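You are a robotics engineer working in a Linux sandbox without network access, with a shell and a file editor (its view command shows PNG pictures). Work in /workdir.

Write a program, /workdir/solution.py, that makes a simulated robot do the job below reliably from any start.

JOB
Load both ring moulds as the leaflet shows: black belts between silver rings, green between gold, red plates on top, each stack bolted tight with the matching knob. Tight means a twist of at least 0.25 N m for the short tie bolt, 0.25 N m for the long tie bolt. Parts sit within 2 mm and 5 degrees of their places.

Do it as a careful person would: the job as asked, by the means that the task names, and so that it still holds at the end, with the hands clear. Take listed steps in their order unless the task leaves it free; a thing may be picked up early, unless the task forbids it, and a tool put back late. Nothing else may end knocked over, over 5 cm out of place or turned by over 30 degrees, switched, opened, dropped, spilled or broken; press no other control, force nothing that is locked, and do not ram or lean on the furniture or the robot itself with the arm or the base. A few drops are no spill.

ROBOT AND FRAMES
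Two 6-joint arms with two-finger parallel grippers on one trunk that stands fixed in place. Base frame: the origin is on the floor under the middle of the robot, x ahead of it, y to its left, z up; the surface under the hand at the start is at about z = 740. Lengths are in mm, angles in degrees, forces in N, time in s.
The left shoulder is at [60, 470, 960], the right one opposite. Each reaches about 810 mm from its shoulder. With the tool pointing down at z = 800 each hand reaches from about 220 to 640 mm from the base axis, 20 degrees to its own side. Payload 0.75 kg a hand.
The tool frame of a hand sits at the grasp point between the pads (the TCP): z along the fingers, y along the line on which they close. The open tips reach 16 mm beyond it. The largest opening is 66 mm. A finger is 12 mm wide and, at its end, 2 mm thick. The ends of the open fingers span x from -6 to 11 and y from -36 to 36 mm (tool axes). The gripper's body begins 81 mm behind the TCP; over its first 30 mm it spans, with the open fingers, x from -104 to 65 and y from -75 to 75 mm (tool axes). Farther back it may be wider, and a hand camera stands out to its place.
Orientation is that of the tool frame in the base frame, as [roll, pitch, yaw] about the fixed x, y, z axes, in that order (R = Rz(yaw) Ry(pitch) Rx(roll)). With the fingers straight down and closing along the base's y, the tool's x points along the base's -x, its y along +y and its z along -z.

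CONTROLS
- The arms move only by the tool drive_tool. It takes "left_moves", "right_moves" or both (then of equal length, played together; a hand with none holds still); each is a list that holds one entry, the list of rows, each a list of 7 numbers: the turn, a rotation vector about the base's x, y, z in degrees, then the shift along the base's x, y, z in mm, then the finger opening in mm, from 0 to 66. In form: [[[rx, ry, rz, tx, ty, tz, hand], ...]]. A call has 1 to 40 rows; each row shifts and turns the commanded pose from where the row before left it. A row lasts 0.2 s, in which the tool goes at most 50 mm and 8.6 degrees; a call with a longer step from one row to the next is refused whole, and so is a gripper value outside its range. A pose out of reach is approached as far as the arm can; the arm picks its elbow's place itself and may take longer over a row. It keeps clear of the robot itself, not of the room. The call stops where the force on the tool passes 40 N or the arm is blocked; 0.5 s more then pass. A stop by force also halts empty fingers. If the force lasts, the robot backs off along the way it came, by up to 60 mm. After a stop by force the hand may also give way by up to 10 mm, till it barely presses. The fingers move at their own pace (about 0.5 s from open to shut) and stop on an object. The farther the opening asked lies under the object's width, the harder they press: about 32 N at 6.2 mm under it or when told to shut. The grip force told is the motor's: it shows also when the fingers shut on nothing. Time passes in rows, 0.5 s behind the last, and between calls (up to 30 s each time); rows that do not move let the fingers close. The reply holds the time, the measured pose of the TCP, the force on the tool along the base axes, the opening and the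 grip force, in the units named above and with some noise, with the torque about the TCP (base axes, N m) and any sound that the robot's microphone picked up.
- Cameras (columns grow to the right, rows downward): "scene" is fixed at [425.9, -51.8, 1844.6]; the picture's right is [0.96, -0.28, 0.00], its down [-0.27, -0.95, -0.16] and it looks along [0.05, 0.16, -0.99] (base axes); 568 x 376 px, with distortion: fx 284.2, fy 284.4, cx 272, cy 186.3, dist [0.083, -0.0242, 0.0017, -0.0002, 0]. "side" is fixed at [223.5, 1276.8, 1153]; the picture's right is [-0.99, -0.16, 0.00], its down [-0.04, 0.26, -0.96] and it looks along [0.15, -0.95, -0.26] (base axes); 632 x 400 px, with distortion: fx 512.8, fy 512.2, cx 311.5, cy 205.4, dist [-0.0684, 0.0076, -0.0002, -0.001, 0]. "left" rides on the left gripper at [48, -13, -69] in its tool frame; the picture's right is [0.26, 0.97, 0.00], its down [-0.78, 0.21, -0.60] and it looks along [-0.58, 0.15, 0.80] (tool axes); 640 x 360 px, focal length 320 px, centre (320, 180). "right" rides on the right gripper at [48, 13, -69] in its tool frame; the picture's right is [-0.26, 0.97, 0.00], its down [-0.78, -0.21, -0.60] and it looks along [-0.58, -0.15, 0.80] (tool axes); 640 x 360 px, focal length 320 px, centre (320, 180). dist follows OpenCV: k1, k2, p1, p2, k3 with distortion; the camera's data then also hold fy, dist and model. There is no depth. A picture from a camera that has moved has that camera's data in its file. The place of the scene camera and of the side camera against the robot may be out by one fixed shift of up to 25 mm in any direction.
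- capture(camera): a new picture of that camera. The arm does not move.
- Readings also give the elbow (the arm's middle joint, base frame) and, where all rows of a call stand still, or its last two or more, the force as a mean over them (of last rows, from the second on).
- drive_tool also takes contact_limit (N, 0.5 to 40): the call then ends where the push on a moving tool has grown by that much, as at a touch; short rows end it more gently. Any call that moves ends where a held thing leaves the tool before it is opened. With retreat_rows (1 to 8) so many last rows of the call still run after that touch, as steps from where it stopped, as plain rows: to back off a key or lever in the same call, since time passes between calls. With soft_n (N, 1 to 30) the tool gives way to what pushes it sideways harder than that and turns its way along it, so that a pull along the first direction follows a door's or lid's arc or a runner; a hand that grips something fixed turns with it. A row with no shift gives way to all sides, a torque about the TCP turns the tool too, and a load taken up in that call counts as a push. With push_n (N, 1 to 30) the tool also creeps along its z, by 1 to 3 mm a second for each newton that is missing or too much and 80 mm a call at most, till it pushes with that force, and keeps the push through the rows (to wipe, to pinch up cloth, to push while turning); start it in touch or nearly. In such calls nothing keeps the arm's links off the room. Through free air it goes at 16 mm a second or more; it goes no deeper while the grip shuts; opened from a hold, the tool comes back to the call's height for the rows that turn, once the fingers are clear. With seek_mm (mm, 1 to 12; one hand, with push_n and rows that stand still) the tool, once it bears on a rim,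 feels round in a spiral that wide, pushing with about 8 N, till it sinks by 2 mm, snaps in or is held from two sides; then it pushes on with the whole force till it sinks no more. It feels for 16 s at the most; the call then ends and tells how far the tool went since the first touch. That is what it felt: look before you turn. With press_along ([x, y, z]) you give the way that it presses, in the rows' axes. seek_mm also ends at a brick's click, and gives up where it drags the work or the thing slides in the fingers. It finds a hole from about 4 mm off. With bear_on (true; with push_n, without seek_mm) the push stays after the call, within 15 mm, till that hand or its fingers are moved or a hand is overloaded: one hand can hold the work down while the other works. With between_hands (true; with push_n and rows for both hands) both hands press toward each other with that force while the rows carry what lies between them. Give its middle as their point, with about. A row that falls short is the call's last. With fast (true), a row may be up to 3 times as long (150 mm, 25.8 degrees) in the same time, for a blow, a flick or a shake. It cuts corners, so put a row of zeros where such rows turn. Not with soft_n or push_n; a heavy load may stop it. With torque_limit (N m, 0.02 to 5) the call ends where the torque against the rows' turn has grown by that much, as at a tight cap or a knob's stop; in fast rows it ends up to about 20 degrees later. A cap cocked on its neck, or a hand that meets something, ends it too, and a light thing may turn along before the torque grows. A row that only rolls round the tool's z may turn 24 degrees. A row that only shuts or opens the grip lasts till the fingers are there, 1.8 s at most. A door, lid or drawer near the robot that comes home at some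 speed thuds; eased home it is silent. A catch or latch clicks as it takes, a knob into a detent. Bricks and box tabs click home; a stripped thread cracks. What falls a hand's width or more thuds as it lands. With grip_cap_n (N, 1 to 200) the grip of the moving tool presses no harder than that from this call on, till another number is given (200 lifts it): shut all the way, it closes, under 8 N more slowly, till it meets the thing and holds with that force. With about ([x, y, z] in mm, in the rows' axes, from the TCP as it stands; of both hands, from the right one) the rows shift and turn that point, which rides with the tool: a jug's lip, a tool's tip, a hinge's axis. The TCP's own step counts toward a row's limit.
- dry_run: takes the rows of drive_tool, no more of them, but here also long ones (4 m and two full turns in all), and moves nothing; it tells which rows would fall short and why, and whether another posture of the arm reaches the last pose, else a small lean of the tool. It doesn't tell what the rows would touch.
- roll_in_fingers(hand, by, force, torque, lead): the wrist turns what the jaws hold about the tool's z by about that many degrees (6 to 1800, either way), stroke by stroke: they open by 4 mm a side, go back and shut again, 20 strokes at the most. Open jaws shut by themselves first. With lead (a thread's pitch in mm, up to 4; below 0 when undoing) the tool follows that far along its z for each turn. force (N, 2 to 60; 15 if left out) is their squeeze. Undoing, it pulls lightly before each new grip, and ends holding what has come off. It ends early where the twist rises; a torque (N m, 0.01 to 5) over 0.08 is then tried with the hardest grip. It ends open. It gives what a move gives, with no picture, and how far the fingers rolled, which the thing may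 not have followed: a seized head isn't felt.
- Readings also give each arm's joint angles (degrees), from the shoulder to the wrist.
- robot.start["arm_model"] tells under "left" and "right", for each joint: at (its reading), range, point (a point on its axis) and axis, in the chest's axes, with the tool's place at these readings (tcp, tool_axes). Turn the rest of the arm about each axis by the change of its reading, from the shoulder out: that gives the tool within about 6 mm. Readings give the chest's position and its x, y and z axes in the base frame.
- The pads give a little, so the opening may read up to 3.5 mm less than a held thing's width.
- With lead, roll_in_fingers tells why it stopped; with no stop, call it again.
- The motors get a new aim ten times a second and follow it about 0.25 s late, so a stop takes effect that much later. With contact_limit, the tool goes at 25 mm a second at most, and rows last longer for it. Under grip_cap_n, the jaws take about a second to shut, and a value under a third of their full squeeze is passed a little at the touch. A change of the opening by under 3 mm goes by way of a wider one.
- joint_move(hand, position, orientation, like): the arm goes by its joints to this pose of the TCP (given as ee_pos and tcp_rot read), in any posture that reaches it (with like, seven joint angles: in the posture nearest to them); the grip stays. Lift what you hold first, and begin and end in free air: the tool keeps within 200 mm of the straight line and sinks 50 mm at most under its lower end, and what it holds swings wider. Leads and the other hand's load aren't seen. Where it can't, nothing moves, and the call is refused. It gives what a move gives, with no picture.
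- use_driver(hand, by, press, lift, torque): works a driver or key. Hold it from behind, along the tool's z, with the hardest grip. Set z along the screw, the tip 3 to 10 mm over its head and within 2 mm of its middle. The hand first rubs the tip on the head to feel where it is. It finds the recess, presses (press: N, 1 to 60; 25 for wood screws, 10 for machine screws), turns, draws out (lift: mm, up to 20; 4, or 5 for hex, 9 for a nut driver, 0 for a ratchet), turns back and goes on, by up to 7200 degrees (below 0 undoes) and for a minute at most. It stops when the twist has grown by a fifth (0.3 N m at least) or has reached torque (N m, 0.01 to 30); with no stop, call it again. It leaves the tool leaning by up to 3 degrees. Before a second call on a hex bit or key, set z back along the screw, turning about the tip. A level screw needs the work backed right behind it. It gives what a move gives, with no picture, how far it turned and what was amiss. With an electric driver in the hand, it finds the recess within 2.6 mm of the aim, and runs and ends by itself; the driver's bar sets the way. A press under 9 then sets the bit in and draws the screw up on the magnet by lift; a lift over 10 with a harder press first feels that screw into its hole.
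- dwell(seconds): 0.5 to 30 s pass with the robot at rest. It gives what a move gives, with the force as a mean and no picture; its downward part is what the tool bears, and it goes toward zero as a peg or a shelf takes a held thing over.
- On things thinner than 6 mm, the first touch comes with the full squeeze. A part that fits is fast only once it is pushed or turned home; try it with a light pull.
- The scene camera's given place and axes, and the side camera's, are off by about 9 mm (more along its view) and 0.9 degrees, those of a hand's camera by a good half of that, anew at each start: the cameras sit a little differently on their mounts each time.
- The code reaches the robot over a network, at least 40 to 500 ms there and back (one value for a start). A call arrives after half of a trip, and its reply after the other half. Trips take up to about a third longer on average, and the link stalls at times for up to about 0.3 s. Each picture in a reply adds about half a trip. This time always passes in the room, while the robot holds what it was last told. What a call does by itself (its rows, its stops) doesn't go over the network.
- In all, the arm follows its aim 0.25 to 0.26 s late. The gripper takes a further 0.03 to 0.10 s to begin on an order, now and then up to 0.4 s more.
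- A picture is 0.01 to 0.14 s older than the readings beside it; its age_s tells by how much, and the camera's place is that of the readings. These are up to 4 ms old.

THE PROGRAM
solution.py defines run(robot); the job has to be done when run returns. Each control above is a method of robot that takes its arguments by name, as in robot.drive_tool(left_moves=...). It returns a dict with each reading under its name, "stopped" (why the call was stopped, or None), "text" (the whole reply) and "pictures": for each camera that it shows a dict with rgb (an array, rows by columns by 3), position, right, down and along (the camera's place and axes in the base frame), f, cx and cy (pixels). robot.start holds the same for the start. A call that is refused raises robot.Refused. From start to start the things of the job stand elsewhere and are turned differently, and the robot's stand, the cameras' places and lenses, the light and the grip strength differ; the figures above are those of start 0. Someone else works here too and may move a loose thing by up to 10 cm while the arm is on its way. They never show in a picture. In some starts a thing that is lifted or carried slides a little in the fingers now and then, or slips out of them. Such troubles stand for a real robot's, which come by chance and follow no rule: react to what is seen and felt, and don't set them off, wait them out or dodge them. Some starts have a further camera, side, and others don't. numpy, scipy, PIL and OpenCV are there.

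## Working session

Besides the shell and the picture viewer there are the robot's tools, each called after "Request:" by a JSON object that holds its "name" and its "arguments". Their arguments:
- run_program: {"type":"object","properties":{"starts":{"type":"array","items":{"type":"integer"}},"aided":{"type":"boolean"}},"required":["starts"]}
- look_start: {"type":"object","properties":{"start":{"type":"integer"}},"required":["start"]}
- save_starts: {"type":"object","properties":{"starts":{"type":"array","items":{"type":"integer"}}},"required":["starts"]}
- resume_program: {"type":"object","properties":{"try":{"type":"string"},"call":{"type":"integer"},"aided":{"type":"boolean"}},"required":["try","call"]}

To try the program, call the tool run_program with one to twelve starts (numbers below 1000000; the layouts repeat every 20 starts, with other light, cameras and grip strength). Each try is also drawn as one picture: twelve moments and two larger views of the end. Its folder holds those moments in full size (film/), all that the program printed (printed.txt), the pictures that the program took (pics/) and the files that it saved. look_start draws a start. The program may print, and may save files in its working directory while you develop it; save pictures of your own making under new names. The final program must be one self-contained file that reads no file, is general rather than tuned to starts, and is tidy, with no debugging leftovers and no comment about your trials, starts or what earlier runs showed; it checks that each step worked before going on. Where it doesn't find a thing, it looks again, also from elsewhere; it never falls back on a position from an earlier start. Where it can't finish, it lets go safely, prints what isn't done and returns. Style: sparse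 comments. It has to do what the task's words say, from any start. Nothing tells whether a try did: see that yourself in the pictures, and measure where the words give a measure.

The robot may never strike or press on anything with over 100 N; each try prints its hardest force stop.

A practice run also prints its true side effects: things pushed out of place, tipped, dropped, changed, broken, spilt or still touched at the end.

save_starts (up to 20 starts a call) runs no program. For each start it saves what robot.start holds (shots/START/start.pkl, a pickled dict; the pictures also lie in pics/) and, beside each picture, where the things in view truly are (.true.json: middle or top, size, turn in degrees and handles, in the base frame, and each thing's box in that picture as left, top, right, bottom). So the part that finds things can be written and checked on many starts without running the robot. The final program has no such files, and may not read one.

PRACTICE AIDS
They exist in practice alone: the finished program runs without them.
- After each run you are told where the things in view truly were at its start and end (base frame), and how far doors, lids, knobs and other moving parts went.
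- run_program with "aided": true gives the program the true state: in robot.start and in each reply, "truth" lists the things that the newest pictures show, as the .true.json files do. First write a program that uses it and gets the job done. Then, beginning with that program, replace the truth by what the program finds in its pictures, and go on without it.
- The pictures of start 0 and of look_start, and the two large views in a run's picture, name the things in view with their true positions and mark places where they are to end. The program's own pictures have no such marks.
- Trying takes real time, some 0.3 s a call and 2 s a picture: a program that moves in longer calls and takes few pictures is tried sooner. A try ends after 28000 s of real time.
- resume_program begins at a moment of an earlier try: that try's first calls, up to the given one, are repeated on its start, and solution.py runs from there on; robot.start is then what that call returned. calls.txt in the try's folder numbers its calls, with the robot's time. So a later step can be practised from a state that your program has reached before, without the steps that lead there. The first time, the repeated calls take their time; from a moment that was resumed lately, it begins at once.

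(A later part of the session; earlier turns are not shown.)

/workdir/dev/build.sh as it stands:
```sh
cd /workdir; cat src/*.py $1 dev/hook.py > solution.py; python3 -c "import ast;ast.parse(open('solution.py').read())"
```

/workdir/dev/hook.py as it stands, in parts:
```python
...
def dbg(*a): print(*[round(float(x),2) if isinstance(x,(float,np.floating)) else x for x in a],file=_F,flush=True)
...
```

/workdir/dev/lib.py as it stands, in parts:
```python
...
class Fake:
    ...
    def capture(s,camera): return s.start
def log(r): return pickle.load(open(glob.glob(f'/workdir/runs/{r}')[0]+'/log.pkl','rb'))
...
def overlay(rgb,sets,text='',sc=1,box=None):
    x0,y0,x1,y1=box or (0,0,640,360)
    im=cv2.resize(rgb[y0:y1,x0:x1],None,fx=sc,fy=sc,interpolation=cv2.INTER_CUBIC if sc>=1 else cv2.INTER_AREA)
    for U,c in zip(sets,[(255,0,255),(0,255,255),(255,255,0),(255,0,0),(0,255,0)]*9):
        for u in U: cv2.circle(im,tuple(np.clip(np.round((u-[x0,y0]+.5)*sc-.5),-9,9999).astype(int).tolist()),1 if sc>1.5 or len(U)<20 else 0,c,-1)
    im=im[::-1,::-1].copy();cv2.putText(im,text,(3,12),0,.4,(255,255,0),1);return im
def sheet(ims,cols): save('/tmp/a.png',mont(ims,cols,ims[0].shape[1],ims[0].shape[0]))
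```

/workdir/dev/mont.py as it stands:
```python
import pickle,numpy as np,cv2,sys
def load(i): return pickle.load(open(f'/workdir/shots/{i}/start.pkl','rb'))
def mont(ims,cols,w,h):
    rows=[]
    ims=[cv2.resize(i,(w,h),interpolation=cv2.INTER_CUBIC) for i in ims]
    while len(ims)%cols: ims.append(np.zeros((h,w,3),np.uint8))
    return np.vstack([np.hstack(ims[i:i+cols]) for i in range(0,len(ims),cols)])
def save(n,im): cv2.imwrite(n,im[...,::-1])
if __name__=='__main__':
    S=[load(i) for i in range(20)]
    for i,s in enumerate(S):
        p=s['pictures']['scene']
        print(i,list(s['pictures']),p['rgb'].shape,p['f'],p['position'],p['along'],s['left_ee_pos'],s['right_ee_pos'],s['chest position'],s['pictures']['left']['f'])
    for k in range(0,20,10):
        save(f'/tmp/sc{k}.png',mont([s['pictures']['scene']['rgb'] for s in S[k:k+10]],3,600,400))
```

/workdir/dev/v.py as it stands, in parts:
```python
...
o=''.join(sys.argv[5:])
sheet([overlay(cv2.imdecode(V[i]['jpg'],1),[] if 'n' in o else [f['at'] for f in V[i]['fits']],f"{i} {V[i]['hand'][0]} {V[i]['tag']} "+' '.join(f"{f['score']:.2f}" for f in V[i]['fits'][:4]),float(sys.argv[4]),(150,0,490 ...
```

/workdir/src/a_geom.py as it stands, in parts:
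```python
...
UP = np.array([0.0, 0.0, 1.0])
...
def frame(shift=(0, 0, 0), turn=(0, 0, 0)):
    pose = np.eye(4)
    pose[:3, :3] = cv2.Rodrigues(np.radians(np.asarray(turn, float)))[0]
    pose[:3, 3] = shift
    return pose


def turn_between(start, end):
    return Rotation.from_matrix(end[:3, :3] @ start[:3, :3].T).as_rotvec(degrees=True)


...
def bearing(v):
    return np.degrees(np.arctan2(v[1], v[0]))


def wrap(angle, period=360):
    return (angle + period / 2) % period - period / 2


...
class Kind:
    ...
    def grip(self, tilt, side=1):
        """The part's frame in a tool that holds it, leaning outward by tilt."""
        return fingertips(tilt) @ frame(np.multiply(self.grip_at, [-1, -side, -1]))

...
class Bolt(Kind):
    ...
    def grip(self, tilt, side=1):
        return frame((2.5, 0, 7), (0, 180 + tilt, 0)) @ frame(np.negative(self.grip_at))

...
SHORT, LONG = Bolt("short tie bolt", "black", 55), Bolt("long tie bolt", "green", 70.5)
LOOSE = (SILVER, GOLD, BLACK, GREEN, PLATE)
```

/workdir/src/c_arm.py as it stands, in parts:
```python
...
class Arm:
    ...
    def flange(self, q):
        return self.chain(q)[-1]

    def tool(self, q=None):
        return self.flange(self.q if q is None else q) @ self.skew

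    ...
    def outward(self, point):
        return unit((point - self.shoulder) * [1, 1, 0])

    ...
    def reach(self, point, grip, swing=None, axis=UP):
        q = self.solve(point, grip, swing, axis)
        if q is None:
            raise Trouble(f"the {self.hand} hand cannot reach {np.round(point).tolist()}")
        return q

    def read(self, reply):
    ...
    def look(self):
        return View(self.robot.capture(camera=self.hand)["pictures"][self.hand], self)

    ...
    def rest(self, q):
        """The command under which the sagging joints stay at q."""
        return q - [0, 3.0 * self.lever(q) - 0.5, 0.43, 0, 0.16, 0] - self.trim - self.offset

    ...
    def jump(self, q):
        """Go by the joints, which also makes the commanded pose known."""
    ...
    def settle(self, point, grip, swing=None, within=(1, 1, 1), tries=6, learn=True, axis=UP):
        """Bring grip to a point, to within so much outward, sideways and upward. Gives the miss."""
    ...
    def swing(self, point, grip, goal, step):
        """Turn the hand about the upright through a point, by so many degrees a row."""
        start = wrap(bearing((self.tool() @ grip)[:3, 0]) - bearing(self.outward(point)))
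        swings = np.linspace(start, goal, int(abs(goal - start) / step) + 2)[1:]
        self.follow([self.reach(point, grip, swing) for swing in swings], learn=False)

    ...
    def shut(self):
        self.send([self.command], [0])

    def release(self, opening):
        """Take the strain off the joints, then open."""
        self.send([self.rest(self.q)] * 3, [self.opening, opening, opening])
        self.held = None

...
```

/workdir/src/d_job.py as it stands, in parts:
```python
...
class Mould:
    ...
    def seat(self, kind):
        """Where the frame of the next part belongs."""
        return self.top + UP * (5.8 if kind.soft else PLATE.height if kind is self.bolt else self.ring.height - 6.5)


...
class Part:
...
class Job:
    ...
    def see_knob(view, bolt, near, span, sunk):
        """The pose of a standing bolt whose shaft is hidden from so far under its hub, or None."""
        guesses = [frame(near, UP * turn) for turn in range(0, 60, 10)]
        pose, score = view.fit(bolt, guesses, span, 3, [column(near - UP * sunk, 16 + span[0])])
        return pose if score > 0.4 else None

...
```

View /tmp/a.png

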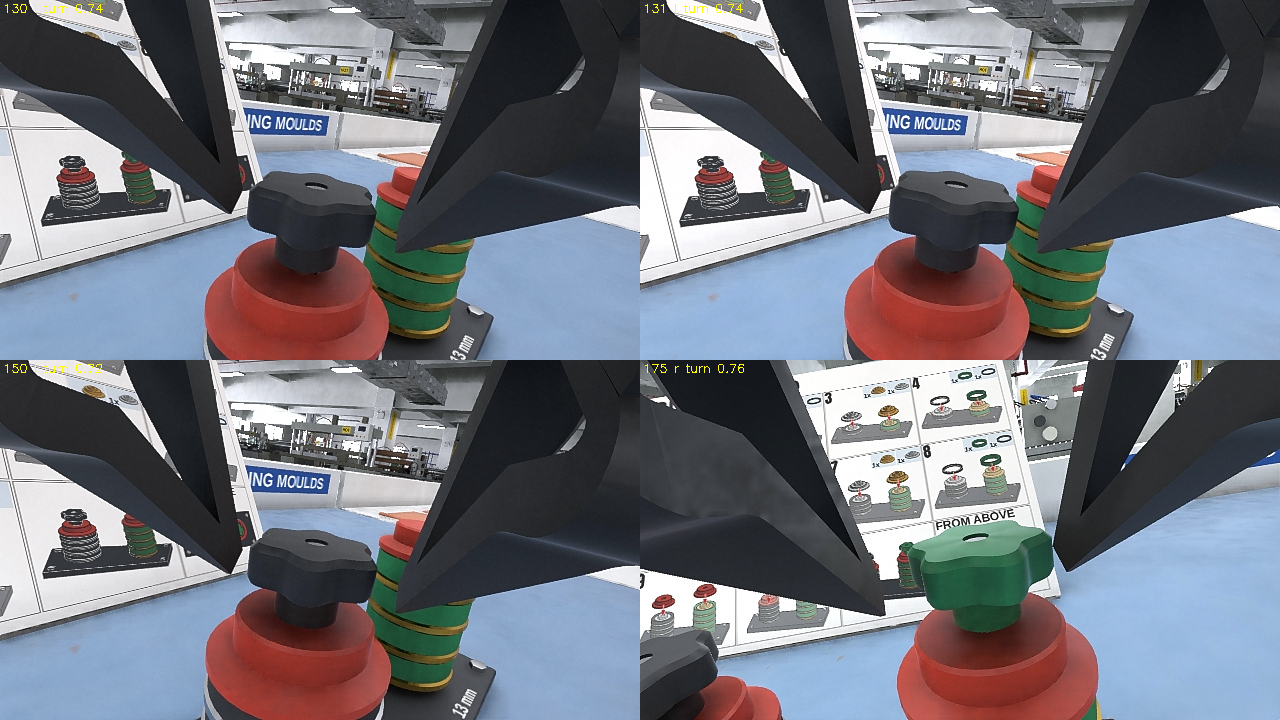

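```bash
cd /workdir; cat > dev/res.py <<'E'
# res.py RUN STEP expfile : writes /tmp/exp.py = state + restore() + expfile, and builds
import sys,pickle,base64,os
S=pickle.load(open(f'/workdir/runs/{sys.argv[1]}/log.pkl','rb'))['states'][int(sys.argv[2])]
def plain(o):
    import numpy as np
    if isinstance(o,np.ndarray): return ('arr',o.tolist())
    if isinstance(o,dict): return {k:plain(v) for k,v in o.items()}
    if isinstance(o,(list,tuple)): return [plain(v) for v in o]
    if isinstance(o,np.generic): return o.item()
    return o
open('/tmp/exp.py','w').write(f'''
_S={plain(S)!r}
def _un(o):
    if isinstance(o,tuple): return np.array(o[1])
    if isinstance(o,dict): return {{k:_un(v) for k,v in o.items()}}
    if isinstance(o,list): return [_un(v) for v in o]
    return o
def restore(robot,jump=True):
    S=_un(_S);st=dict(robot.dwell(seconds=.5))
    st['pictures']={{c:robot.capture(camera=c)['pictures'][c] for c in('left','right')}}
    robot.start=st;job=Job(robot);K={{k.name:k for k in(*LOOSE,SHORT,LONG)}};A={{a.hand:a for a in job.arms}}
    for a,s in zip(job.arms,S['arms']):
        a.__dict__.update(s);a.read(st)
        if jump: a.opening=a.gap;a.jump(a.q)
    for m,s in zip(job.moulds,S['moulds']):
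        m.__dict__.update(s);m.top_kind=K[m.top_kind];m.arm=A[m.arm]
    job.parts=[Part(K[k],p) for k,p in S['parts']];job.busy=A.get(S['busy']);job.scene_error=S['err']
    return job
'''+open(sys.argv[3]).read())
os.system('sh /workdir/dev/build.sh /tmp/exp.py')
E
cat > /tmp/e1.py <<'E'
def run(robot):
    job=restore(robot);m=job.moulds[1];arm=m.arm;job.busy=arm;bolt=m.bolt;seat=m.seat(bolt);grip=bolt.grip(38)
    knob=job.see_knob(arm.look(),bolt,seat,(4,4,6),1);total=0
    def send(commands,**k):
        rows,pose=[],arm.flange(arm.command)
        for q in commands:
            end=arm.flange(q);rows.append([*turn_between(pose,end).tolist(),*(end-pose)[:3,3].tolist(),0.]);pose=end
        arm.command=q;arm.read(robot.drive_tool(right_moves=[rows],**k))
        if arm.reply['stopped']: arm.command=arm.q-arm.offset
    def stroke(a,b,n,lim):
        nonlocal knob,total
        c=knob[:3,3];arm.swing(c,grip,a,7);arm.settle(c,grip,a,(2,3,2),3);arm.shut();m0=arm.reply['right_moment']
        send([arm.rest(arm.reach(c-UP*.3,grip,s)) for s in np.linspace(a,b,n+1)[1:]],**({'torque_limit':lim} if lim else {}))
        r=arm.reply;got=wrap(bearing((arm.tool()@grip)[:3,0])-bearing(arm.outward(c)))
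        arm.release(54)
        before,knob=knob,job.see_knob(arm.look(),bolt,c,(4,4,3),1)
        s=np.sign(a-b);t=s*((s*(bearing(before[:3,0])-bearing(knob[:3,0]))+3)%60-3);total+=t
        dbg('S',a,b,'lim',lim,'hand',a-got,'turned',t,'total',total,'z',knob[2,3]-seat[2],m0[2],r['right_moment'],r['right_wrist_force'],(r['stopped'] or '')[:150 if not seen else 22])
        if r['stopped']: seen.append(1)
        return r['stopped'],t
    seen=[]
    for lim in(.05,.1,.15,.2,.25,.3,.35,.4,.5):
        n=0
        for i in range(8):
            st,t=stroke(22,-22,14,lim);n+=bool(st)
            if n==3 or (i>=3 and lim>.2): break
    for i in range(7): stroke(-10,10,8,None)
E
python3 dev/res.py 021_start9 17 /tmp/e1.py; sed -n 862,880p runs/021_start9/calls.txt
```

```text
862 1540.0 s drive_tool
863 1543.4 s drive_tool
864 1544.7 s drive_tool
865 1544.8 s capture
866 1547.8 s drive_tool
867 1549.3 s drive_tool
868 1552.7 s drive_tool
869 1554.1 s drive_tool
870 1554.1 s capture
871 1557.2 s drive_tool
872 1558.6 s drive_tool
873 1562.0 s drive_tool
874 1563.4 s drive_tool
875 1563.5 s capture
876 1566.5 s drive_tool
877 1567.5 s drive_tool
878 1570.9 s drive_tool
879 1572.3 s drive_tool
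880 1572.4 s capture
```

Request:
{"name": "resume_program", "arguments": {"try": "021_start9", "call": 869, "aided": true}}

```text
start 9: the program ran to its end; ended at 1972 s after 281 calls; force stops 0; side effects: none; picture: runs/022_start9/film.png
truly, at the start (base frame, mm): narrow raw belt middle [413.0, 351.0, 744.0], turned -106.0 degrees; narrow mould ring middle [507.0, -173.0, 749.0], turned -98.0 degrees; narrow raw belt middle [597.0, -227.0, 744.0], turned -93.0 degrees; narrow mould ring middle [489.0, -255.0, 749.0], turned -95.0 degrees; narrow raw belt middle [421.0, 170.0, 744.0], turned -98.0 degrees; narrow mould ring middle [684.0, -179.0, 749.0], turned 124.0 degrees; narrow raw belt middle [551.0, 185.0, 744.0], turned -92.0 degrees; closing plate middle [554.0, 271.0, 749.0], turned -78.0 degrees; wide raw belt middle [682.0, 145.0, 746.0], turned -103.0 degrees; wide mould ring middle [558.0, -404.0, 752.0], turned -109.0 degrees; wide raw belt middle [554.0, 363.0, 746.0], turned -99.0 degrees; wide mould ring middle [401.0, -273.0, 752.0], turned -93.0 degrees; wide raw belt middle [453.0, -382.0, 746.0], turned -105.0 degrees; wide mould ring middle [474.0, -75.0, 752.0], turned -108.0 degrees; wide raw belt middle [672.0, 232.0, 746.0], turned -74.0 degrees; closing plate middle [458.0, 263.0, 749.0], turned 179.0 degrees
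truly, at the end (base frame, mm): narrow raw belt middle [590.0, 55.0, 766.0], turned -125.0 degrees; narrow mould ring middle [590.0, 54.0, 790.0], turned -62.0 degrees; narrow raw belt middle [590.0, 54.0, 804.0], turned -47.0 degrees; narrow mould ring middle [590.0, 55.0, 778.0], turned -53.0 degrees; narrow raw belt middle [590.0, 54.0, 779.0], turned -96.0 degrees; narrow mould ring middle [590.0, 54.0, 803.0], turned 170.0 degrees; narrow raw belt middle [590.0, 54.0, 791.0], turned -100.0 degrees; closing plate middle [590.0, -55.0, 835.0], turned -129.0 degrees; wide raw belt middle [590.0, -55.0, 822.0], turned -148.0 degrees; wide mould ring middle [590.0, -55.0, 821.0], turned -82.0 degrees; wide raw belt middle [590.0, -55.0, 786.0], turned -154.0 degrees; wide mould ring middle [590.0, -55.0, 785.0], turned -85.0 degrees; wide raw belt middle [590.0, -55.0, 769.0], turned -83.0 degrees; wide mould ring middle [590.0, -55.0, 803.0], turned -129.0 degrees; wide raw belt middle [590.0, -55.0, 804.0], turned -119.0 degrees; closing plate middle [590.0, 55.0, 815.0], turned 166.0 degrees
```

```bash
cd /workdir; grep "^S" runs/022_start9/dbg.txt | cut -c1-260
```

```text
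S 22 -22 lim 0.05 hand 43.48 turned 44.25 total 44.25 z -0.12 0.03 [0.15, -0.08, 0.11] [-1.7, -2.9, 0.0] 
S 22 -22 lim 0.05 hand 43.69 turned 44.84 total 89.09 z -0.44 0.03 [0.11, 0.0, 0.12] [-0.7, -1.0, -0.8] 
S 22 -22 lim 0.05 hand 43.39 turned 44.23 total 133.32 z -0.68 -0.15 [0.18, -0.2, 0.11] [-5.0, -5.7, 0.0] 
S 22 -22 lim 0.05 hand 8.39 turned 8.67 total 141.98 z -0.8 -0.08 [-0.01, -0.29, -0.14] [-5.2, -2.5, 0.3] stopped in row 4 (right hand): the torque grew by the amount asked; the commanded pose is now the measured one
S 22 -22 lim 0.05 hand 6.05 turned 5.14 total 147.12 z -0.69 -0.17 [0.02, -0.39, -0.15] [-5.0, -2.6, -0.6] stopped in row 3 (righ
S 22 -22 lim 0.05 hand 1.32 turned 1.33 total 148.45 z -0.73 -0.03 [0.02, -0.24, -0.18] [-5.8, -3.2, 0.9] stopped in row 3 (righ
S 22 -22 lim 0.1 hand 19.71 turned 15.38 total 163.83 z -0.84 0.12 [-0.1, -0.14, -0.17] [-0.9, -1.1, -0.6] stopped in row 9 (righ
S 22 -22 lim 0.1 hand 5.37 turned 0.56 total 164.39 z -0.96 -0.14 [-0.04, -0.3, -0.31] [-2.2, -1.3, -0.9] stopped in row 3 (righ
S 22 -22 lim 0.1 hand 4.97 turned -0.18 total 164.21 z -0.87 -0.05 [0.1, -0.29, -0.21] [-4.3, -0.8, 0.4] stopped in row 3 (righ
S 22 -22 lim 0.15 hand 5.08 turned 0.21 total 164.42 z -0.72 -0.18 [0.07, -0.35, -0.26] [-5.4, -1.2, -0.6] stopped in row 3 (righ
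S 22 -22 lim 0.15 hand 14.91 turned 4.41 total 168.84 z -0.5 0.2 [0.06, -0.3, -0.18] [-3.3, -1.4, 0.6] stopped in row 6 (righ
S 22 -22 lim 0.15 hand 2.0 turned -0.39 total 168.44 z -0.74 0.13 [0.09, -0.24, -0.34] [-4.6, -0.6, 0.3] stopped in row 3 (righ
S 22 -22 lim 0.2 hand 1.46 turned -0.92 total 167.53 z -0.65 -0.13 [0.1, -0.26, -0.37] [-3.5, -1.0, -0.1] stopped in row 3 (righ
S 22 -22 lim 0.2 hand 1.67 turned 0.06 total 167.59 z -0.95 -0.17 [0.06, -0.28, -0.35] [-5.4, -2.6, 0.0] stopped in row 3 (righ
S 22 -22 lim 0.2 hand 10.48 turned 0.21 total 167.8 z -0.67 -0.19 [0.11, -0.28, -0.15] [-5.1, -1.4, 0.4] stopped in row 5 (righ
S 22 -22 lim 0.25 hand 12.03 turned 0.18 total 167.98 z -0.72 -0.15 [0.07, -0.25, -0.15] [-2.8, -1.2, 0.5] stopped in row 5 (righ
S 22 -22 lim 0.25 hand 12.28 turned 0.25 total 168.23 z -0.84 -0.11 [-0.04, -0.32, -0.2] [-2.4, -2.6, 0.1] stopped in row 5 (righ
S 22 -22 lim 0.25 hand 12.43 turned 0.28 total 168.51 z -0.75 0.02 [-0.11, -0.1, -0.21] [-0.2, 1.3, 0.1] stopped in row 5 (righ
S 22 -22 lim 0.3 hand 17.22 turned 2.73 total 171.24 z -0.83 0.04 [-0.19, 0.04, -0.23] [2.1, 1.7, 1.5] stopped in row 7 (righ
S 22 -22 lim 0.3 hand 16.63 turned 0.16 total 171.4 z -0.86 -0.03 [-0.03, -0.28, -0.19] [-2.7, -1.6, -0.2] stopped in row 7 (righ
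S 22 -22 lim 0.3 hand 17.68 turned 0.5 total 171.9 z -0.69 0.0 [-0.04, -0.3, -0.2] [-1.8, -2.0, -0.5] stopped in row 7 (righ
S 22 -22 lim 0.35 hand 24.81 turned 2.77 total 174.67 z -0.72 0.1 [-0.19, -0.02, -0.19] [1.4, 0.6, -0.3] stopped in row 9 (righ
S 22 -22 lim 0.35 hand 23.49 turned 1.8 total 176.47 z -0.78 0.09 [-0.05, -0.05, -0.11] [-0.6, -0.2, -0.5] stopped in row 9 (righ
S 22 -22 lim 0.35 hand 5.56 turned -0.02 total 176.45 z -0.8 0.02 [0.12, -0.29, -0.16] [-3.8, -1.9, 0.3] stopped in row 3 (righ
S 22 -22 lim 0.4 hand 41.86 turned 0.15 total 176.6 z -0.7 0.05 [0.25, 0.01, 0.51] [-9.8, -10.2, -0.6] 
S 22 -22 lim 0.4 hand 42.39 turned 1.24 total 177.84 z -0.68 0.22 [0.35, 0.07, 0.36] [-11.1, -11.8, 0.2] 
S 22 -22 lim 0.4 hand 5.88 turned 0.57 total 178.42 z -0.7 -0.17 [0.07, -0.26, -0.25] [-4.5, -0.8, -0.1] stopped in row 4 (righ
S 22 -22 lim 0.4 hand 5.99 turned 0.75 total 179.16 z -0.77 -0.01 [0.12, -0.25, -0.12] [-3.9, -2.1, -0.2] stopped in row 4 (righ
S 22 -22 lim 0.5 hand 42.65 turned -0.26 total 178.91 z -0.74 -0.09 [0.32, 0.04, 0.38] [-10.8, -10.7, 0.5] 
S 22 -22 lim 0.5 hand 42.76 turned 1.13 total 180.03 z -0.75 -0.04 [0.41, 0.1, 0.39] [-11.0, -11.1, 0.7] 
S 22 -22 lim 0.5 hand 42.92 turned 0.46 total 180.49 z -0.86 -0.13 [0.32, 0.08, 0.29] [-11.1, -10.0, 0.2] 
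S 22 -22 lim 0.5 hand 42.82 turned 1.02 total 181.51 z -0.99 -0.16 [0.33, 0.08, 0.33] [-11.0, -9.5, 0.0] 
S -10 10 lim None hand -18.28 turned -5.81 total 175.7 z -0.59 -0.05 [0.25, -0.27, -0.45] [4.1, 5.2, -10.2] 
S -10 10 lim None hand -18.94 turned -3.35 total 172.35 z -0.76 0.11 [0.09, -0.21, -0.38] [4.9, 4.1, -6.6] 
S -10 10 lim None hand -19.2 turned -10.92 total 161.42 z -0.9 -0.09 [0.07, -0.13, -0.25] [1.8, 1.5, -4.7] 
S -10 10 lim None hand -19.69 turned -15.19 total 146.23 z -0.71 0.08 [0.09, -0.2, -0.2] [1.2, 1.8, -7.2] 
S -10 10 lim None hand -20.25 turned -19.4 total 126.84 z -0.52 0.0 [0.13, -0.27, -0.07] [-4.5, -3.3, -6.5] 
S -10 10 lim None hand -20.84 turned -21.39 total 105.45 z -0.62 0.02 [-0.01, -0.34, -0.07] [-3.7, -1.2, -7.6] 
S -10 10 lim None hand -20.15 turned -20.01 total 85.44 z -0.47 0.02 [0.05, -0.17, -0.09] [-3.4, -0.9, -7.2] 
```

```bash
cd /workdir; cat > /tmp/e1.py <<'E'
def run(robot):
    job=restore(robot);m=job.moulds[1];arm=m.arm;job.busy=arm;bolt=m.bolt;seat=m.seat(bolt)
    knob=job.see_knob(arm.look(),bolt,seat,(4,4,6),1);total=0
    def G(tilt=38,x=2.5,z=7,h=16.5,roll=0): return frame((x,0,z),(0,180+tilt,0))@frame(turn=(roll,0,0))@frame(-UP*h)
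    def send(commands,**k):
        rows,pose=[],arm.flange(arm.command)
        for q in commands:
            end=arm.flange(q);rows.append([*turn_between(pose,end).tolist(),*(end-pose)[:3,3].tolist(),0.]);pose=end
        arm.command=q;arm.read(robot.drive_tool(right_moves=[rows],**k))
        if arm.reply['stopped']: arm.command=arm.q-arm.offset
    def stroke(a,b,n=10,grip=G(),down=1,**k):
        nonlocal knob,total
        c=knob[:3,3];arm.swing(c,grip,a,7);arm.settle(c,grip,a,(2,3,2),3);arm.shut();g=arm.gap
        send([arm.rest(arm.reach(c-UP*down,grip,s)) for s in np.linspace(a,b,n+1)[1:]],**k)
        r=arm.reply
        arm.release(54)
        before,knob=knob,job.see_knob(arm.look(),bolt,c,(4,4,3),1)
        s=np.sign(a-b);t=s*((s*(bearing(before[:3,0])-bearing(knob[:3,0]))+3)%60-3);total+=t
        return f"{total:.0f}({r['right_moment'][2]},{g},{r['right_opening']}){'!' if r['stopped'] else ''}"
    for name,k in (('base',{}),('7rows',dict(n=7)),('fast',dict(n=3,fast=True)),('slow',dict(n=30)),('deep',dict(grip=G(z=0))),('shallow',dict(grip=G(z=12,x=3.5))),
         ('down',dict(down=8)),('up',dict(down=-6)),('low',dict(grip=G(h=13.5))),('high',dict(grip=G(h=20))),('roll5',dict(grip=G(roll=5))),('roll-5',dict(grip=G(roll=-5))),('deeper',dict(grip=G(z=-10,x=0))),('base',{})):
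        while total<120: stroke(26,max(-26,26-(135-total)))
        try: dbg('S',name,*[stroke(24,-24,**k) for i in range(4)])
        except Trouble as e: dbg('S',name,e);arm.release(54)
        while total>145: stroke(-22,22)
E
python3 dev/res.py 021_start9 17 /tmp/e1.py
```

```text
(no output)
```

Request:
{"name": "resume_program", "arguments": {"try": "021_start9", "call": 869, "aided": true}}

```text
start 9: the program ran to its end; ended at 3035 s after 940 calls; force stops 0; side effects: none; picture: runs/023_start9/film.png
truly, at the start (base frame, mm): narrow raw belt middle [413.0, 351.0, 744.0], turned -106.0 degrees; narrow mould ring middle [507.0, -173.0, 749.0], turned -98.0 degrees; narrow raw belt middle [597.0, -227.0, 744.0], turned -93.0 degrees; narrow mould ring middle [489.0, -255.0, 749.0], turned -95.0 degrees; narrow raw belt middle [421.0, 170.0, 744.0], turned -98.0 degrees; narrow mould ring middle [684.0, -179.0, 749.0], turned 124.0 degrees; narrow raw belt middle [551.0, 185.0, 744.0], turned -92.0 degrees; closing plate middle [554.0, 271.0, 749.0], turned -78.0 degrees; wide raw belt middle [682.0, 145.0, 746.0], turned -103.0 degrees; wide mould ring middle [558.0, -404.0, 752.0], turned -109.0 degrees; wide raw belt middle [554.0, 363.0, 746.0], turned -99.0 degrees; wide mould ring middle [401.0, -273.0, 752.0], turned -93.0 degrees; wide raw belt middle [453.0, -382.0, 746.0], turned -105.0 degrees; wide mould ring middle [474.0, -75.0, 752.0], turned -108.0 degrees; wide raw belt middle [672.0, 232.0, 746.0], turned -74.0 degrees; closing plate middle [458.0, 263.0, 749.0], turned 179.0 degrees
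truly, at the end (base frame, mm): narrow raw belt middle [590.0, 55.0, 766.0], turned -125.0 degrees; narrow mould ring middle [590.0, 54.0, 790.0], turned -62.0 degrees; narrow raw belt middle [590.0, 54.0, 804.0], turned -47.0 degrees; narrow mould ring middle [590.0, 55.0, 778.0], turned -53.0 degrees; narrow raw belt middle [590.0, 54.0, 779.0], turned -96.0 degrees; narrow mould ring middle [590.0, 54.0, 803.0], turned 170.0 degrees; narrow raw belt middle [590.0, 54.0, 791.0], turned -100.0 degrees; closing plate middle [589.0, -56.0, 835.0], turned -132.0 degrees; wide raw belt middle [589.0, -55.0, 822.0], turned -150.0 degrees; wide mould ring middle [590.0, -55.0, 821.0], turned -83.0 degrees; wide raw belt middle [590.0, -55.0, 786.0], turned -154.0 degrees; wide mould ring middle [590.0, -55.0, 785.0], turned -85.0 degrees; wide raw belt middle [590.0, -55.0, 769.0], turned -83.0 degrees; wide mould ring middle [590.0, -55.0, 803.0], turned -129.0 degrees; wide raw belt middle [590.0, -55.0, 804.0], turned -119.0 degrees; closing plate middle [590.0, 55.0, 815.0], turned 166.0 degrees
```

```bash
cd /workdir; grep "^S" runs/023_start9/dbg.txt | cut -c1-260
```

```text
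S base 175(0.46,35.5,35.7) 177(0.54,35.5,35.7) 179(0.6,35.5,35.7) 180(0.54,35.5,35.7)
S 7rows 174(0.35,35.5,35.7) 178(0.48,35.7,35.7) 178(0.55,35.5,35.7) 178(0.47,35.5,35.7)
S fast 175(0.51,35.7,35.9) 180(0.43,35.5,35.7) 181(0.36,35.5,35.5) 193(0.24,35.5,35.7)
S slow 177(0.58,35.7,35.5) 178(0.39,35.5,35.5) 184(0.19,35.5,35.5) 190(0.43,35.5,35.7)
S deep 178(0.56,34.4,33.6) 193(0.49,33.6,33.4) 197(0.49,34.0,33.6) 200(0.56,42.2,33.6)
S shallow 176(0.55,35.5,35.7) 181(0.51,35.7,35.5) 181(0.43,35.5,35.5) 182(0.39,35.5,35.5)
S down 175(0.5,35.5,35.7) 189(0.38,35.7,35.7) 197(0.21,35.5,35.3) 197(0.03,35.5,34.6)
S up 167(0.29,35.5,36.1) 176(0.51,35.9,35.7) 177(0.54,35.5,35.7) 177(0.53,35.5,35.7)
S low 175(0.56,35.5,35.5) 200(0.1,35.5,35.5) 207(0.64,35.3,35.1) 209(0.58,35.7,35.1)
S high 177(0.55,35.5,35.7) 179(0.58,35.5,35.7) 179(0.55,35.5,35.7) 180(0.56,35.5,35.7)
S roll5 174(0.52,35.9,35.9) 174(0.48,35.9,35.9) 175(0.49,35.9,35.9) 176(0.54,40.5,35.9)
S roll-5 176(0.51,35.7,35.7) 177(0.58,35.9,35.7) 199(0.51,35.7,34.9) 199(0.37,35.7,35.7)
S deeper 159(0.22,40.7,31.3) 171(0.34,40.9,31.9) 177(0.32,40.9,32.1) 180(0.41,42.0,32.1)
S base 178(0.51,35.5,35.5) 180(0.38,35.5,35.5) 189(0.3,35.5,35.7) 200(0.46,35.7,34.2)
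```

```bash
cd /workdir
cat > dev/t.py <<'E'
import re,sys
for s in (0,1,9,4,3):
    L=open(f'/workdir/runs/021_start{s}/dbg.txt').read().split('\n')
    for i,l in enumerate(L):
        if l.startswith('   tint') and 'NUDGE' not in ' '.join(L[i-6:i]):
            f=lambda t:re.sub(r'\s+',' ',t)
            j=max(k for k in range(i) if 'settle' in L[k])
            held=[x for x in L[j+1:i-2] if 'belt' in x]
            n=0;k=i
            while k<len(L) and not L[k].startswith(('STEP','RETRY')): n+=L[k]=='NUDGE';k+=1
            if not held: continue
            print(s,L[i-1].split()[0],L[i-1].split()[1][:2],f(L[j].split('miss')[1]),'| held',f(held[-1].split(' d ')[1]),'| top',f(L[i-2].split(' d ')[1].split('lean')[0]),'| belt',f(L[i-1].split(' d ')[1]),'N'*n)
E
python3 dev/t.py
```

```text
0 v30 bl  [-0. 0.3 -0.3] calls 2 | held [-0. -0. -0.2] lean [ 0.6 -0.7] sc 0.85 | top [-0.3 0.1 0.3]  | belt [ 1.2 -0.3 -1.1] lean [-0.5 -1. ] sc 0.56 
0 v35 gr  [ 0.6 -0.5 -0.1] calls 8 | held [-0.5 0. 0.4] lean [ 3.3 -0.6] sc 0.77 | top [-0.2 0.3 0. ]  | belt [ 0.9 0.4 -0. ] lean [-0.2 -0.2] sc 0.88 
0 v51 bl  [0.3 0.1 0.7] calls 4 | held [ 0. -0. -0.] lean [-0.4 1.1] sc 0.8 | top [-0.5 0.2 0.2]  | belt [ 1.1 -0.4 1.2] lean [3.1 1.8] sc 0.86 N
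0 v59 gr  [ 0.2 -0.6 0.4] calls 1 | held [-0. 0.1 0.2] lean [ 4. -2.7] sc 0.7 | top [0.2 0.4 0.4]  | belt [0.3 0.2 0.1] lean [-0.1 -0. ] sc 0.79 
0 v74 bl  [-0.6 0.1 -0.2] calls 3 | held [-0. -0.1 -0. ] lean [ 0.6 -0.3] sc 0.75 | top [-0.3 -0.2 0.4]  | belt [ 1.1 0. -0.7] lean [-0.3 0.1] sc 0.71 
0 v81 gr  [-0.6 -0.2 0.4] calls 6 | held [-0.2 -0. 0.1] lean [ 0.9 -0.1] sc 0.68 | top [ 0.5 0.4 -0. ]  | belt [0.5 0. 0.2] lean [-0.3 -0. ] sc 0.81 
0 v98 bl  [0.5 0.3 0.5] calls 6 | held [-0.2 0.2 0. ] lean [ 0.2 -0.1] sc 0.78 | top [0.1 0. 0.2]  | belt [ 1. -0.1 -0.6] lean [-0.3 0.1] sc 0.67 
0 v105 gr  [-0.3 -1.1 0.4] calls 8 | held [-0.2 0. 0.4] lean [ 1.9 -2.2] sc 0.7 | top [-1.2 0.3 -0.8]  | belt [ 0.6 -0.2 0. ] lean [-0.2 0.1] sc 0.79 
1 v30 bl  [0.4 0.6 0.1] calls 1 | held [-0. 0. -0.] lean [-0.3 0.3] sc 0.86 | top [ 0.2 -0.2 0.4]  | belt [-0.2 -0.4 0.1] lean [0.3 0.3] sc 0.73 
1 v35 gr  [0.1 0.3 0.1] calls 4 | held [-3.3 -2.5 -1.6] lean [4.1 2.7] sc 0.79 | top [-0.6 0.5 -0. ]  | belt [0.2 0.6 0.4] lean [-0.2 0.2] sc 0.95 
1 v48 bl  [-0.4 -0.3 0.7] calls 5 | held [-0.1 0. -0.2] lean [ 0.4 -0.6] sc 0.77 | top [-0.2 0.1 0.4]  | belt [ 0. -0.1 0.1] lean [-0.1 0.3] sc 0.67 
1 v55 gr  [-0.1 -0.3 -0. ] calls 2 | held [-0.4 0.1 0.7] lean [ 3.8 -2.6] sc 0.77 | top [ 1.1 -0.4 -0. ]  | belt [ 0.6 -0.1 0.4] lean [ 0.3 -0.3] sc 0.89 
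1 v70 bl  [ 0.3 -0. -0.9] calls 3 | held [-0.1 0. -0.1] lean [0.5 0.1] sc 0.8 | top [ 0.5 -0.2 -0.2]  | belt [ 0.3 -0.6 -0. ] lean [-0.2 0.3] sc 0.68 
1 v77 gr  [ 0.1 -0. 1.2] calls 4 | held [-0.1 -0.4 -0.9] lean [2.4 1. ] sc 0.76 | top [-0.5 0.7 0. ]  | belt [0.1 0.4 0.4] lean [-0.1 0.2] sc 0.91 
1 v94 bl  [0.5 0.2 0.7] calls 3 | held [-0.1 0. -0. ] lean [-0.3 0.2] sc 0.74 | top [0.1 0.1 0.3]  | belt [ 2.1 -0.6 -2.1] lean [-1.2 -0.1] sc 0.59 N
1 v102 gr  [-0.3 0.2 -0.4] calls 2 | held [-0.3 -0.3 -0.1] lean [1.8 1.5] sc 0.75 | top [-0.3 -0. -0.1]  | belt [0.2 0.2 0.4] lean [-0.2 0.4] sc 0.93 
9 v30 bl  [-0. 0.6 -0.4] calls 2 | held [0.1 0. 0.1] lean [0.1 0.6] sc 0.83 | top [-0.1 -0.3 -0.2]  | belt [ 2.7 3.4 -0.5] lean [-0.2 -1.3] sc 0.38 NN
9 v37 gr  [-0.4 -0. 1. ] calls 6 | held [-0.4 -0.1 0.7] lean [3.3 1.3] sc 0.73 | top [-0.1 -0.2 -0.1]  | belt [-0.2 0.3 0.7] lean [-0.5 0.2] sc 0.94 
9 v52 bl  [ 0.2 -0.5 0.8] calls 2 | held [ 0. -0. -0.] lean [0.9 1.3] sc 0.9 | top [-0.3 -0. -0. ]  | belt [ 0.1 -0.4 0.6] lean [-0.1 -0.1] sc 0.83 
9 v60 gr  [0.2 0.1 0.9] calls 5 | held [-0. -0. -0.1] lean [ 4.8 -2. ] sc 0.81 | top [ 0.2 0.2 -0. ]  | belt [ 0.3 -0.2 0.8] lean [-0. -0.2] sc 0.93 
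9 v76 bl  [ 0.4 -0.1 0.8] calls 1 | held [-0. 0. 0.] lean [ 0.2 -0.1] sc 0.81 | top [-0. -0.2 0.1]  | belt [ 0.1 -0.3 0.6] lean [-0.1 -0.3] sc 0.76 
9 v83 gr  [-0.1 0.4 -0.3] calls 1 | held [0.1 0. 0.1] lean [ 0.3 -0.5] sc 0.71 | top [-0.1 0.2 -0.2]  | belt [-0.2 0.3 0.6] lean [-0.5 0.2] sc 0.91 
9 v100 bl  [0.2 0.2 0.2] calls 6 | held [-0.1 0.2 0.1] lean [ 0. -0.3] sc 0.84 | top [-1. -1.6 0.2]  | belt [ 4.1 -0.7 -1.4] lean [1.2 0.4] sc 0.5 N
9 v108 gr  [0.5 0.1 0.2] calls 1 | held [-0.2 -0.2 0.4] lean [ 1.8 -0.2] sc 0.73 | top [ 0.3 0.1 -0.3]  | belt [0.3 0.3 0.6] lean [-0.3 0.3] sc 0.97 
4 v30 bl  [ 0.2 -0.6 0.4] calls 2 | held [ 0.1 -0. -0.1] lean [-0.1 0. ] sc 0.72 | top [ 0.6 -1.2 1. ]  | belt [ 0.1 -0.6 0.3] lean [-0.5 0.5] sc 0.8 
4 v35 gr  [0.2 0.6 0.3] calls 4 | held [ 0.1 0.1 -0.1] lean [0.1 0.6] sc 0.81 | top [0.2 0.5 0. ]  | belt [0. 0.2 0.5] lean [-0.3 -0.1] sc 0.93 
4 v48 bl  [ 0. 1.2 -0.4] calls 8 | held [ 0.1 -0.1 -0. ] lean [0.2 0.8] sc 0.74 | top [-0.2 0. 0.1]  | belt [ 4.2 -0.7 -1.1] lean [0.5 1.1] sc 0.42 N
4 v56 gr  [-0.3 -0.6 1. ] calls 7 | held [-0.2 0.2 0.4] lean [ 3. -0.7] sc 0.8 | top [ 0.1 -0. 0.1]  | belt [ 0.3 -0.1 0.4] lean [-0.1 -0.3] sc 0.89 
4 v71 bl  [-0. -1.3 -1.9] calls 8 | held [ 0.1 -0. 0.4] lean [-2.1 -1.4] sc 0.77 | top [0.7 0.2 0. ]  | belt [-0.5 1.5 -0.4] lean [-0.6 -1. ] sc 0.33 N
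4 v79 gr  [ 0.4 -0.3 -0.3] calls 6 | held [-1. -0.4 0.6] lean [2.9 1.4] sc 0.74 | top [-0.2 -0.1 0.2]  | belt [ 0.2 -0.3 0.4] lean [-0.2 -0.1] sc 0.86 
4 v96 bl  [-0.2 0.9 -0.1] calls 8 | held [ 0.4 -0.3 -0.2] lean [-0.5 0.3] sc 0.77 | top [ 0. -2. 0.6]  | belt [-2.9 1.9 4. ] lean [1.4 0.7] sc 0.45 N
4 v104 gr  [ 0.5 0.1 -0.8] calls 4 | held [-0.4 -0.4 -0.4] lean [2.7 0.8] sc 0.67 | top [-0.6 0.8 0. ]  | belt [ 0.6 -0.1 0.3] lean [-0. -0.2] sc 0.87 
3 v30 bl  [ 0.6 -0.2 1. ] calls 6 | held [ 0. -0.1 -0.1] lean [0.9 1. ] sc 0.71 | top [-0.1 0.2 0.2]  | belt [ 0.6 -1.3 -0.1] lean [-0.3 0.3] sc 0.74 
3 v35 gr  [ 0.4 -0. 0.1] calls 1 | held [0.1 0.2 0.3] lean [1.6 2. ] sc 0.79 | top [ 0. -0.2 -0.2]  | belt [-0.2 0.2 0.5] lean [-0.4 0.1] sc 0.91 
3 v50 bl  [ 0.2 -0.6 -0.1] calls 1 | held [-0. 0. -0.] lean [0.4 0.3] sc 0.65 | top [-0.2 0. 0.1]  | belt [ 2.2 -1.4 -1. ] lean [-0.7 0.4] sc 0.65 NN
3 v59 gr  [-0.1 -0.2 0.3] calls 2 | held [-0.5 -0.2 0.4] lean [2.4 0.4] sc 0.78 | top [-0.2 -0. 0.2]  | belt [ 0.2 -0.2 0.5] lean [-0.1 -0.4] sc 0.93 
3 v74 bl  [-0.6 0.5 -0.2] calls 3 | held [ 0. 0. -0.] lean [0.9 0.6] sc 0.62 | top [-0.4 -0. 0.1]  | belt [ 4.2 -1.2 -2.9] lean [-1.3 -0.2] sc 0.5 NNNN
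3 v88 bl  [-0.1 0.6 -0.9] calls 6 | held [-0. 0.1 0.2] lean [2. 0.2] sc 0.58 | top [-0.5 -1.4 -0. ]  | belt [ 1.1 -0.8 -3.7] lean [-1.6 -0.9] sc 0.21 NNN
3 v99 gr  [ 0.4 -0.3 1.7] calls 8 | held [-0. -0. -0.1] lean [ 3.9 -3.1] sc 0.83 | top [-0.2 0.3 -0.2]  | belt [ 0. -0.1 0.6] lean [-0.1 -0.1] sc 0.93 
3 v116 bl  [ 0.4 0.5 -0.7] calls 7 | held [ 0.1 -0. 0.1] lean [-0.3 0.3] sc 0.68 | top [ 0.1 -1.1 0.5]  | belt [ 2.5 2.2 -0.1] lean [ 1.6 -0.2] sc 0.35 NN
```

```bash
cd /workdir/dev; cat > w.py <<'E'
# w.py cols scale opts run:ids ...
from lib import *
ims=[];o=sys.argv[3]
for t in sys.argv[4:]:
    r,ids=t.split(':');V=log(r.replace('_','_start'))['views']
    for a in ids.split(','):
        a=a.split('-')
        for i in range(int(a[0]),int(a[-1])+1):
            e=V[i];box=None
            if 'c' in o:
                c=np.median(e['fits'][0]['at'],0).astype(int);x=np.clip(c[0]-130,0,380);y=np.clip(c[1]-85,0,190);box=(x,y,x+260,y+170)
            ims.append(overlay(cv2.imdecode(e['jpg'],1),[] if 'n' in o else [f['at'] for f in e['fits'][-1:]],f"{r} {i} {e['tag']} "+' '.join(f"{f['score']:.2f}" for f in e['fits'][:4]),float(sys.argv[2]),box))
sheet(ims,int(sys.argv[1]))
E
python3 w.py 4 1.3 cn 021_0:50,51 021_1:93,94 021_9:29-32 021_3:73-76 021_4:47,48,70,71
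```

```text
(no output)
```

View /tmp/a.png

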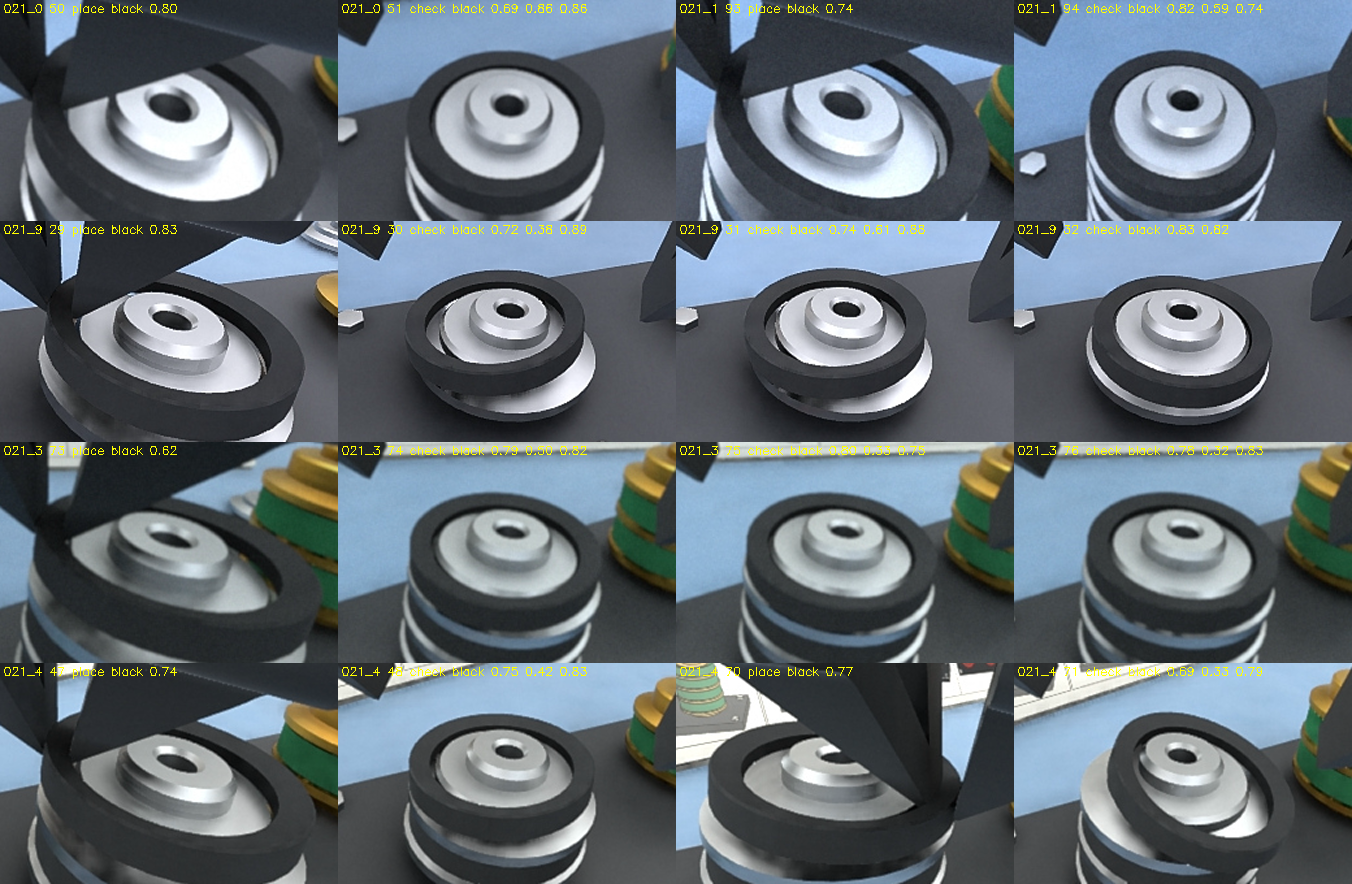

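```bash
cd /workdir; grep -n "def " runs/017_start0/solution.py | sed -n '48,90p' | tr '\n' ' ' | sed 's/  */ /g' | cut -c1-1500; echo; awk '/def place/,/def run/' runs/017_start0/solution.py | head -70 | cut -c1-200; awk '/def fingers/,/^$/' runs/017_start0/solution.py; grep -n "belt(" -A3 runs/017_start0/solution.py | head -8
```

```text
430: def outward(self, point): 433: def solve(self, point, grip, swing=None): 459: def reach(self, point, grip, swing=None): 465: def read(self, reply): 476: def look(self): 479: def lever(self, q): 482: def rest(self, q): 486: def friction(self, q): 490: def jump(self, q): 501: def send(self, commands, openings=None, **options): 518: def follow(self, path, slack=0.02, learn=True, hold=2): 529: def settle(self, point, grip, swing=None, within=(1, 1, 1), tries=6, learn=True): 550: def fingers(self, opening, **options): 553: def load(self, force, point): 559: def __init__(self, arm, why): 591: def __init__(self, robot): 601: def posts(self): 612: def overlap(points, posts, margin): 617: def travel(self, arm, goal, load=np.empty((0, 3)), speed=40): 637: def park(self, arm): 641: def vantage(self, arm, point, tilt, back, swing=None): 652: def scene(self): 659: def sweep(self, arm): 668: def note(self, views): 678: def find_fixtures(self, views): 691: def calibrate(self, arm, mould): 696: def errors(v): 730: def prepare(self): 750: def inspect(self, mould, kind, place): 756: def find_again(self, kind): 763: def grasp_plan(self, arm, part, tilt): 780: def pick(self, arm, part, tilt): 810: def bring(self, arm, kind, grip, target): 823: def let_go(self, arm, kind): 828: def free_spot(self, giver, taker): 838: def hand_on(self, part, taker): 853: def fetch(self, mould, kind): 873: def stack(self, mould, kind): 899: def __init__(self, arm, part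): 904:def run(robot): 919:def dbg(*a): pr

    def fingers(self, opening, **options):
        self.send([self.command], [opening], **options)

117:def belt(colour, h):
118-    return Kind(colour + " belt", colour, [(22.5, 2.2), (28.5, 0.5), (28.5, h - 0.5), (22.5, h - 2.1)],
119-                (0, 25.5, h - 5.5), 6, 16)
120-
--
123:BLACK, GREEN = belt("black", 8), belt("green", 13)
124-PLATE = Kind("red plate", "red", [(22, 0), (29.5, 2.6), (29.5, 5.3), (22, 8), (22, 16.7), (21, 18), (5.7, 18),
125-                                  (4.5, 16.7), (4.5, 0)], (0, 0, 10), 44, 56)
```

```bash
cd /workdir; sed -n '810,827p;873,897p' runs/017_start0/solution.py | cut -c1-220; grep -h -A3 "settle" runs/017_start4/dbg.txt | grep "black belt" | tail -8 | cut -c1-150
```

```text
    def bring(self, arm, kind, grip, target):
        """Carry a part to over its target, and see how it lies in the fingers."""
        angles = np.linspace(0, 2 * np.pi, 12, endpoint=False)
        rim = carry(grip, np.c_[30 * np.cos(angles), 30 * np.sin(angles), 0 * angles])
        self.travel(arm, arm.reach(target + UP * 18, grip), rim, 30)
        view = arm.look()
        pose, score = view.fit(kind, [arm.tool() @ grip], give=6)
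        held = inv(arm.tool()) @ pose
        dbg('   held', (inv(grip) @ held)[:3, 3], np.degrees((inv(grip) @ held)[:2, 2]), 'gap', arm.gap)
        if lean(held, grip[:3, 2]) < 3:
            held[:3, :3] = grip[:3, :3]
        return held

    def let_go(self, arm, kind):
        arm.command_rest = arm.rest(arm.q)
        arm.send([arm.command_rest] * 3, [arm.opening, kind.opening, kind.opening])
        arm.follow(line(arm.q, raised(arm.q, 18), 9), hold=0, learn=False)

    def stack(self, mould, kind):
        arm = mould.arm
        target = mould.top[:3, 3] + UP * (5.8 if kind.soft else mould.ring.height - 6.2)
        grip = self.fetch(mould, kind)
        TAG[0] = 'place ' + kind.colour
        if kind.soft:
            above = target + UP * (4.6 if kind.width < 50 else kind.height - 5.5)
            grip = self.bring(arm, kind, grip, above)
            arm.settle(above + UP * 0.8, grip, None, (0.6, 0.6, 1.2), 8)
        else:
            grip = self.bring(arm, kind, grip, target)
            arm.settle(target + UP * 9, grip, None, (1.5, 1.5, 2.5), 3)
            arm.settle(target - UP, grip, None, (2, 2, 2), 3, learn=False)
        arm.look().fit(kind, [arm.tool() @ grip], give=6)
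        self.let_go(arm, kind)
        TAG[0] = 'check ' + kind.colour
        if kind.soft:
            view = self.inspect(mould, mould.ring, mould.top[:3, 3])
            mould.top, _ = view.fit(mould.ring, [frame(mould.top[:3, 3])], (3, 3, 2), behind=[(kind, frame(target))])
            view.fit(kind, [mould.top @ frame(UP * 5.8)], (4, 4, 5), 6, behind=[(mould.ring, mould.top)])
        else:
            mould.top, _ = self.inspect(mould, kind, target).fit(kind, [frame(target)], (5, 5, 6), 5)
            mould.top_kind = kind


   v29 black belt [542.6 -45.9 781.6] d [ 1.3 -1.3 -0.9] lean [ 0.4 -0.2] sc 0.79
   v30 black belt [541.6 -46.  769.6] d [ 0.1 -0.  -0.1] lean [-0.3  0.5] sc 0.72
   v31 black belt [542.1 -46.7 765.8] d [ 0.6 -0.2  0.5] lean [-0.   0.5] sc 0.85
left pick black belt [462.  72. 740.] tilt 36 cost 1.0 None t 260.7
   v53 black belt [541.6 -46.8 800.5] d [ 0.3 -0.1 -0.8] lean [-0.6 -0.2] sc 0.88
   v54 black belt [541.9 -46.2 783.5] d [ 0.   0.  -0.1] lean [-0.4 -0.2] sc 0.85
   v55 black belt [542.4 -46.5 778.3] d [ 0.6 -0.3  0.5] lean [-0.1  0.2] sc 0.79
```

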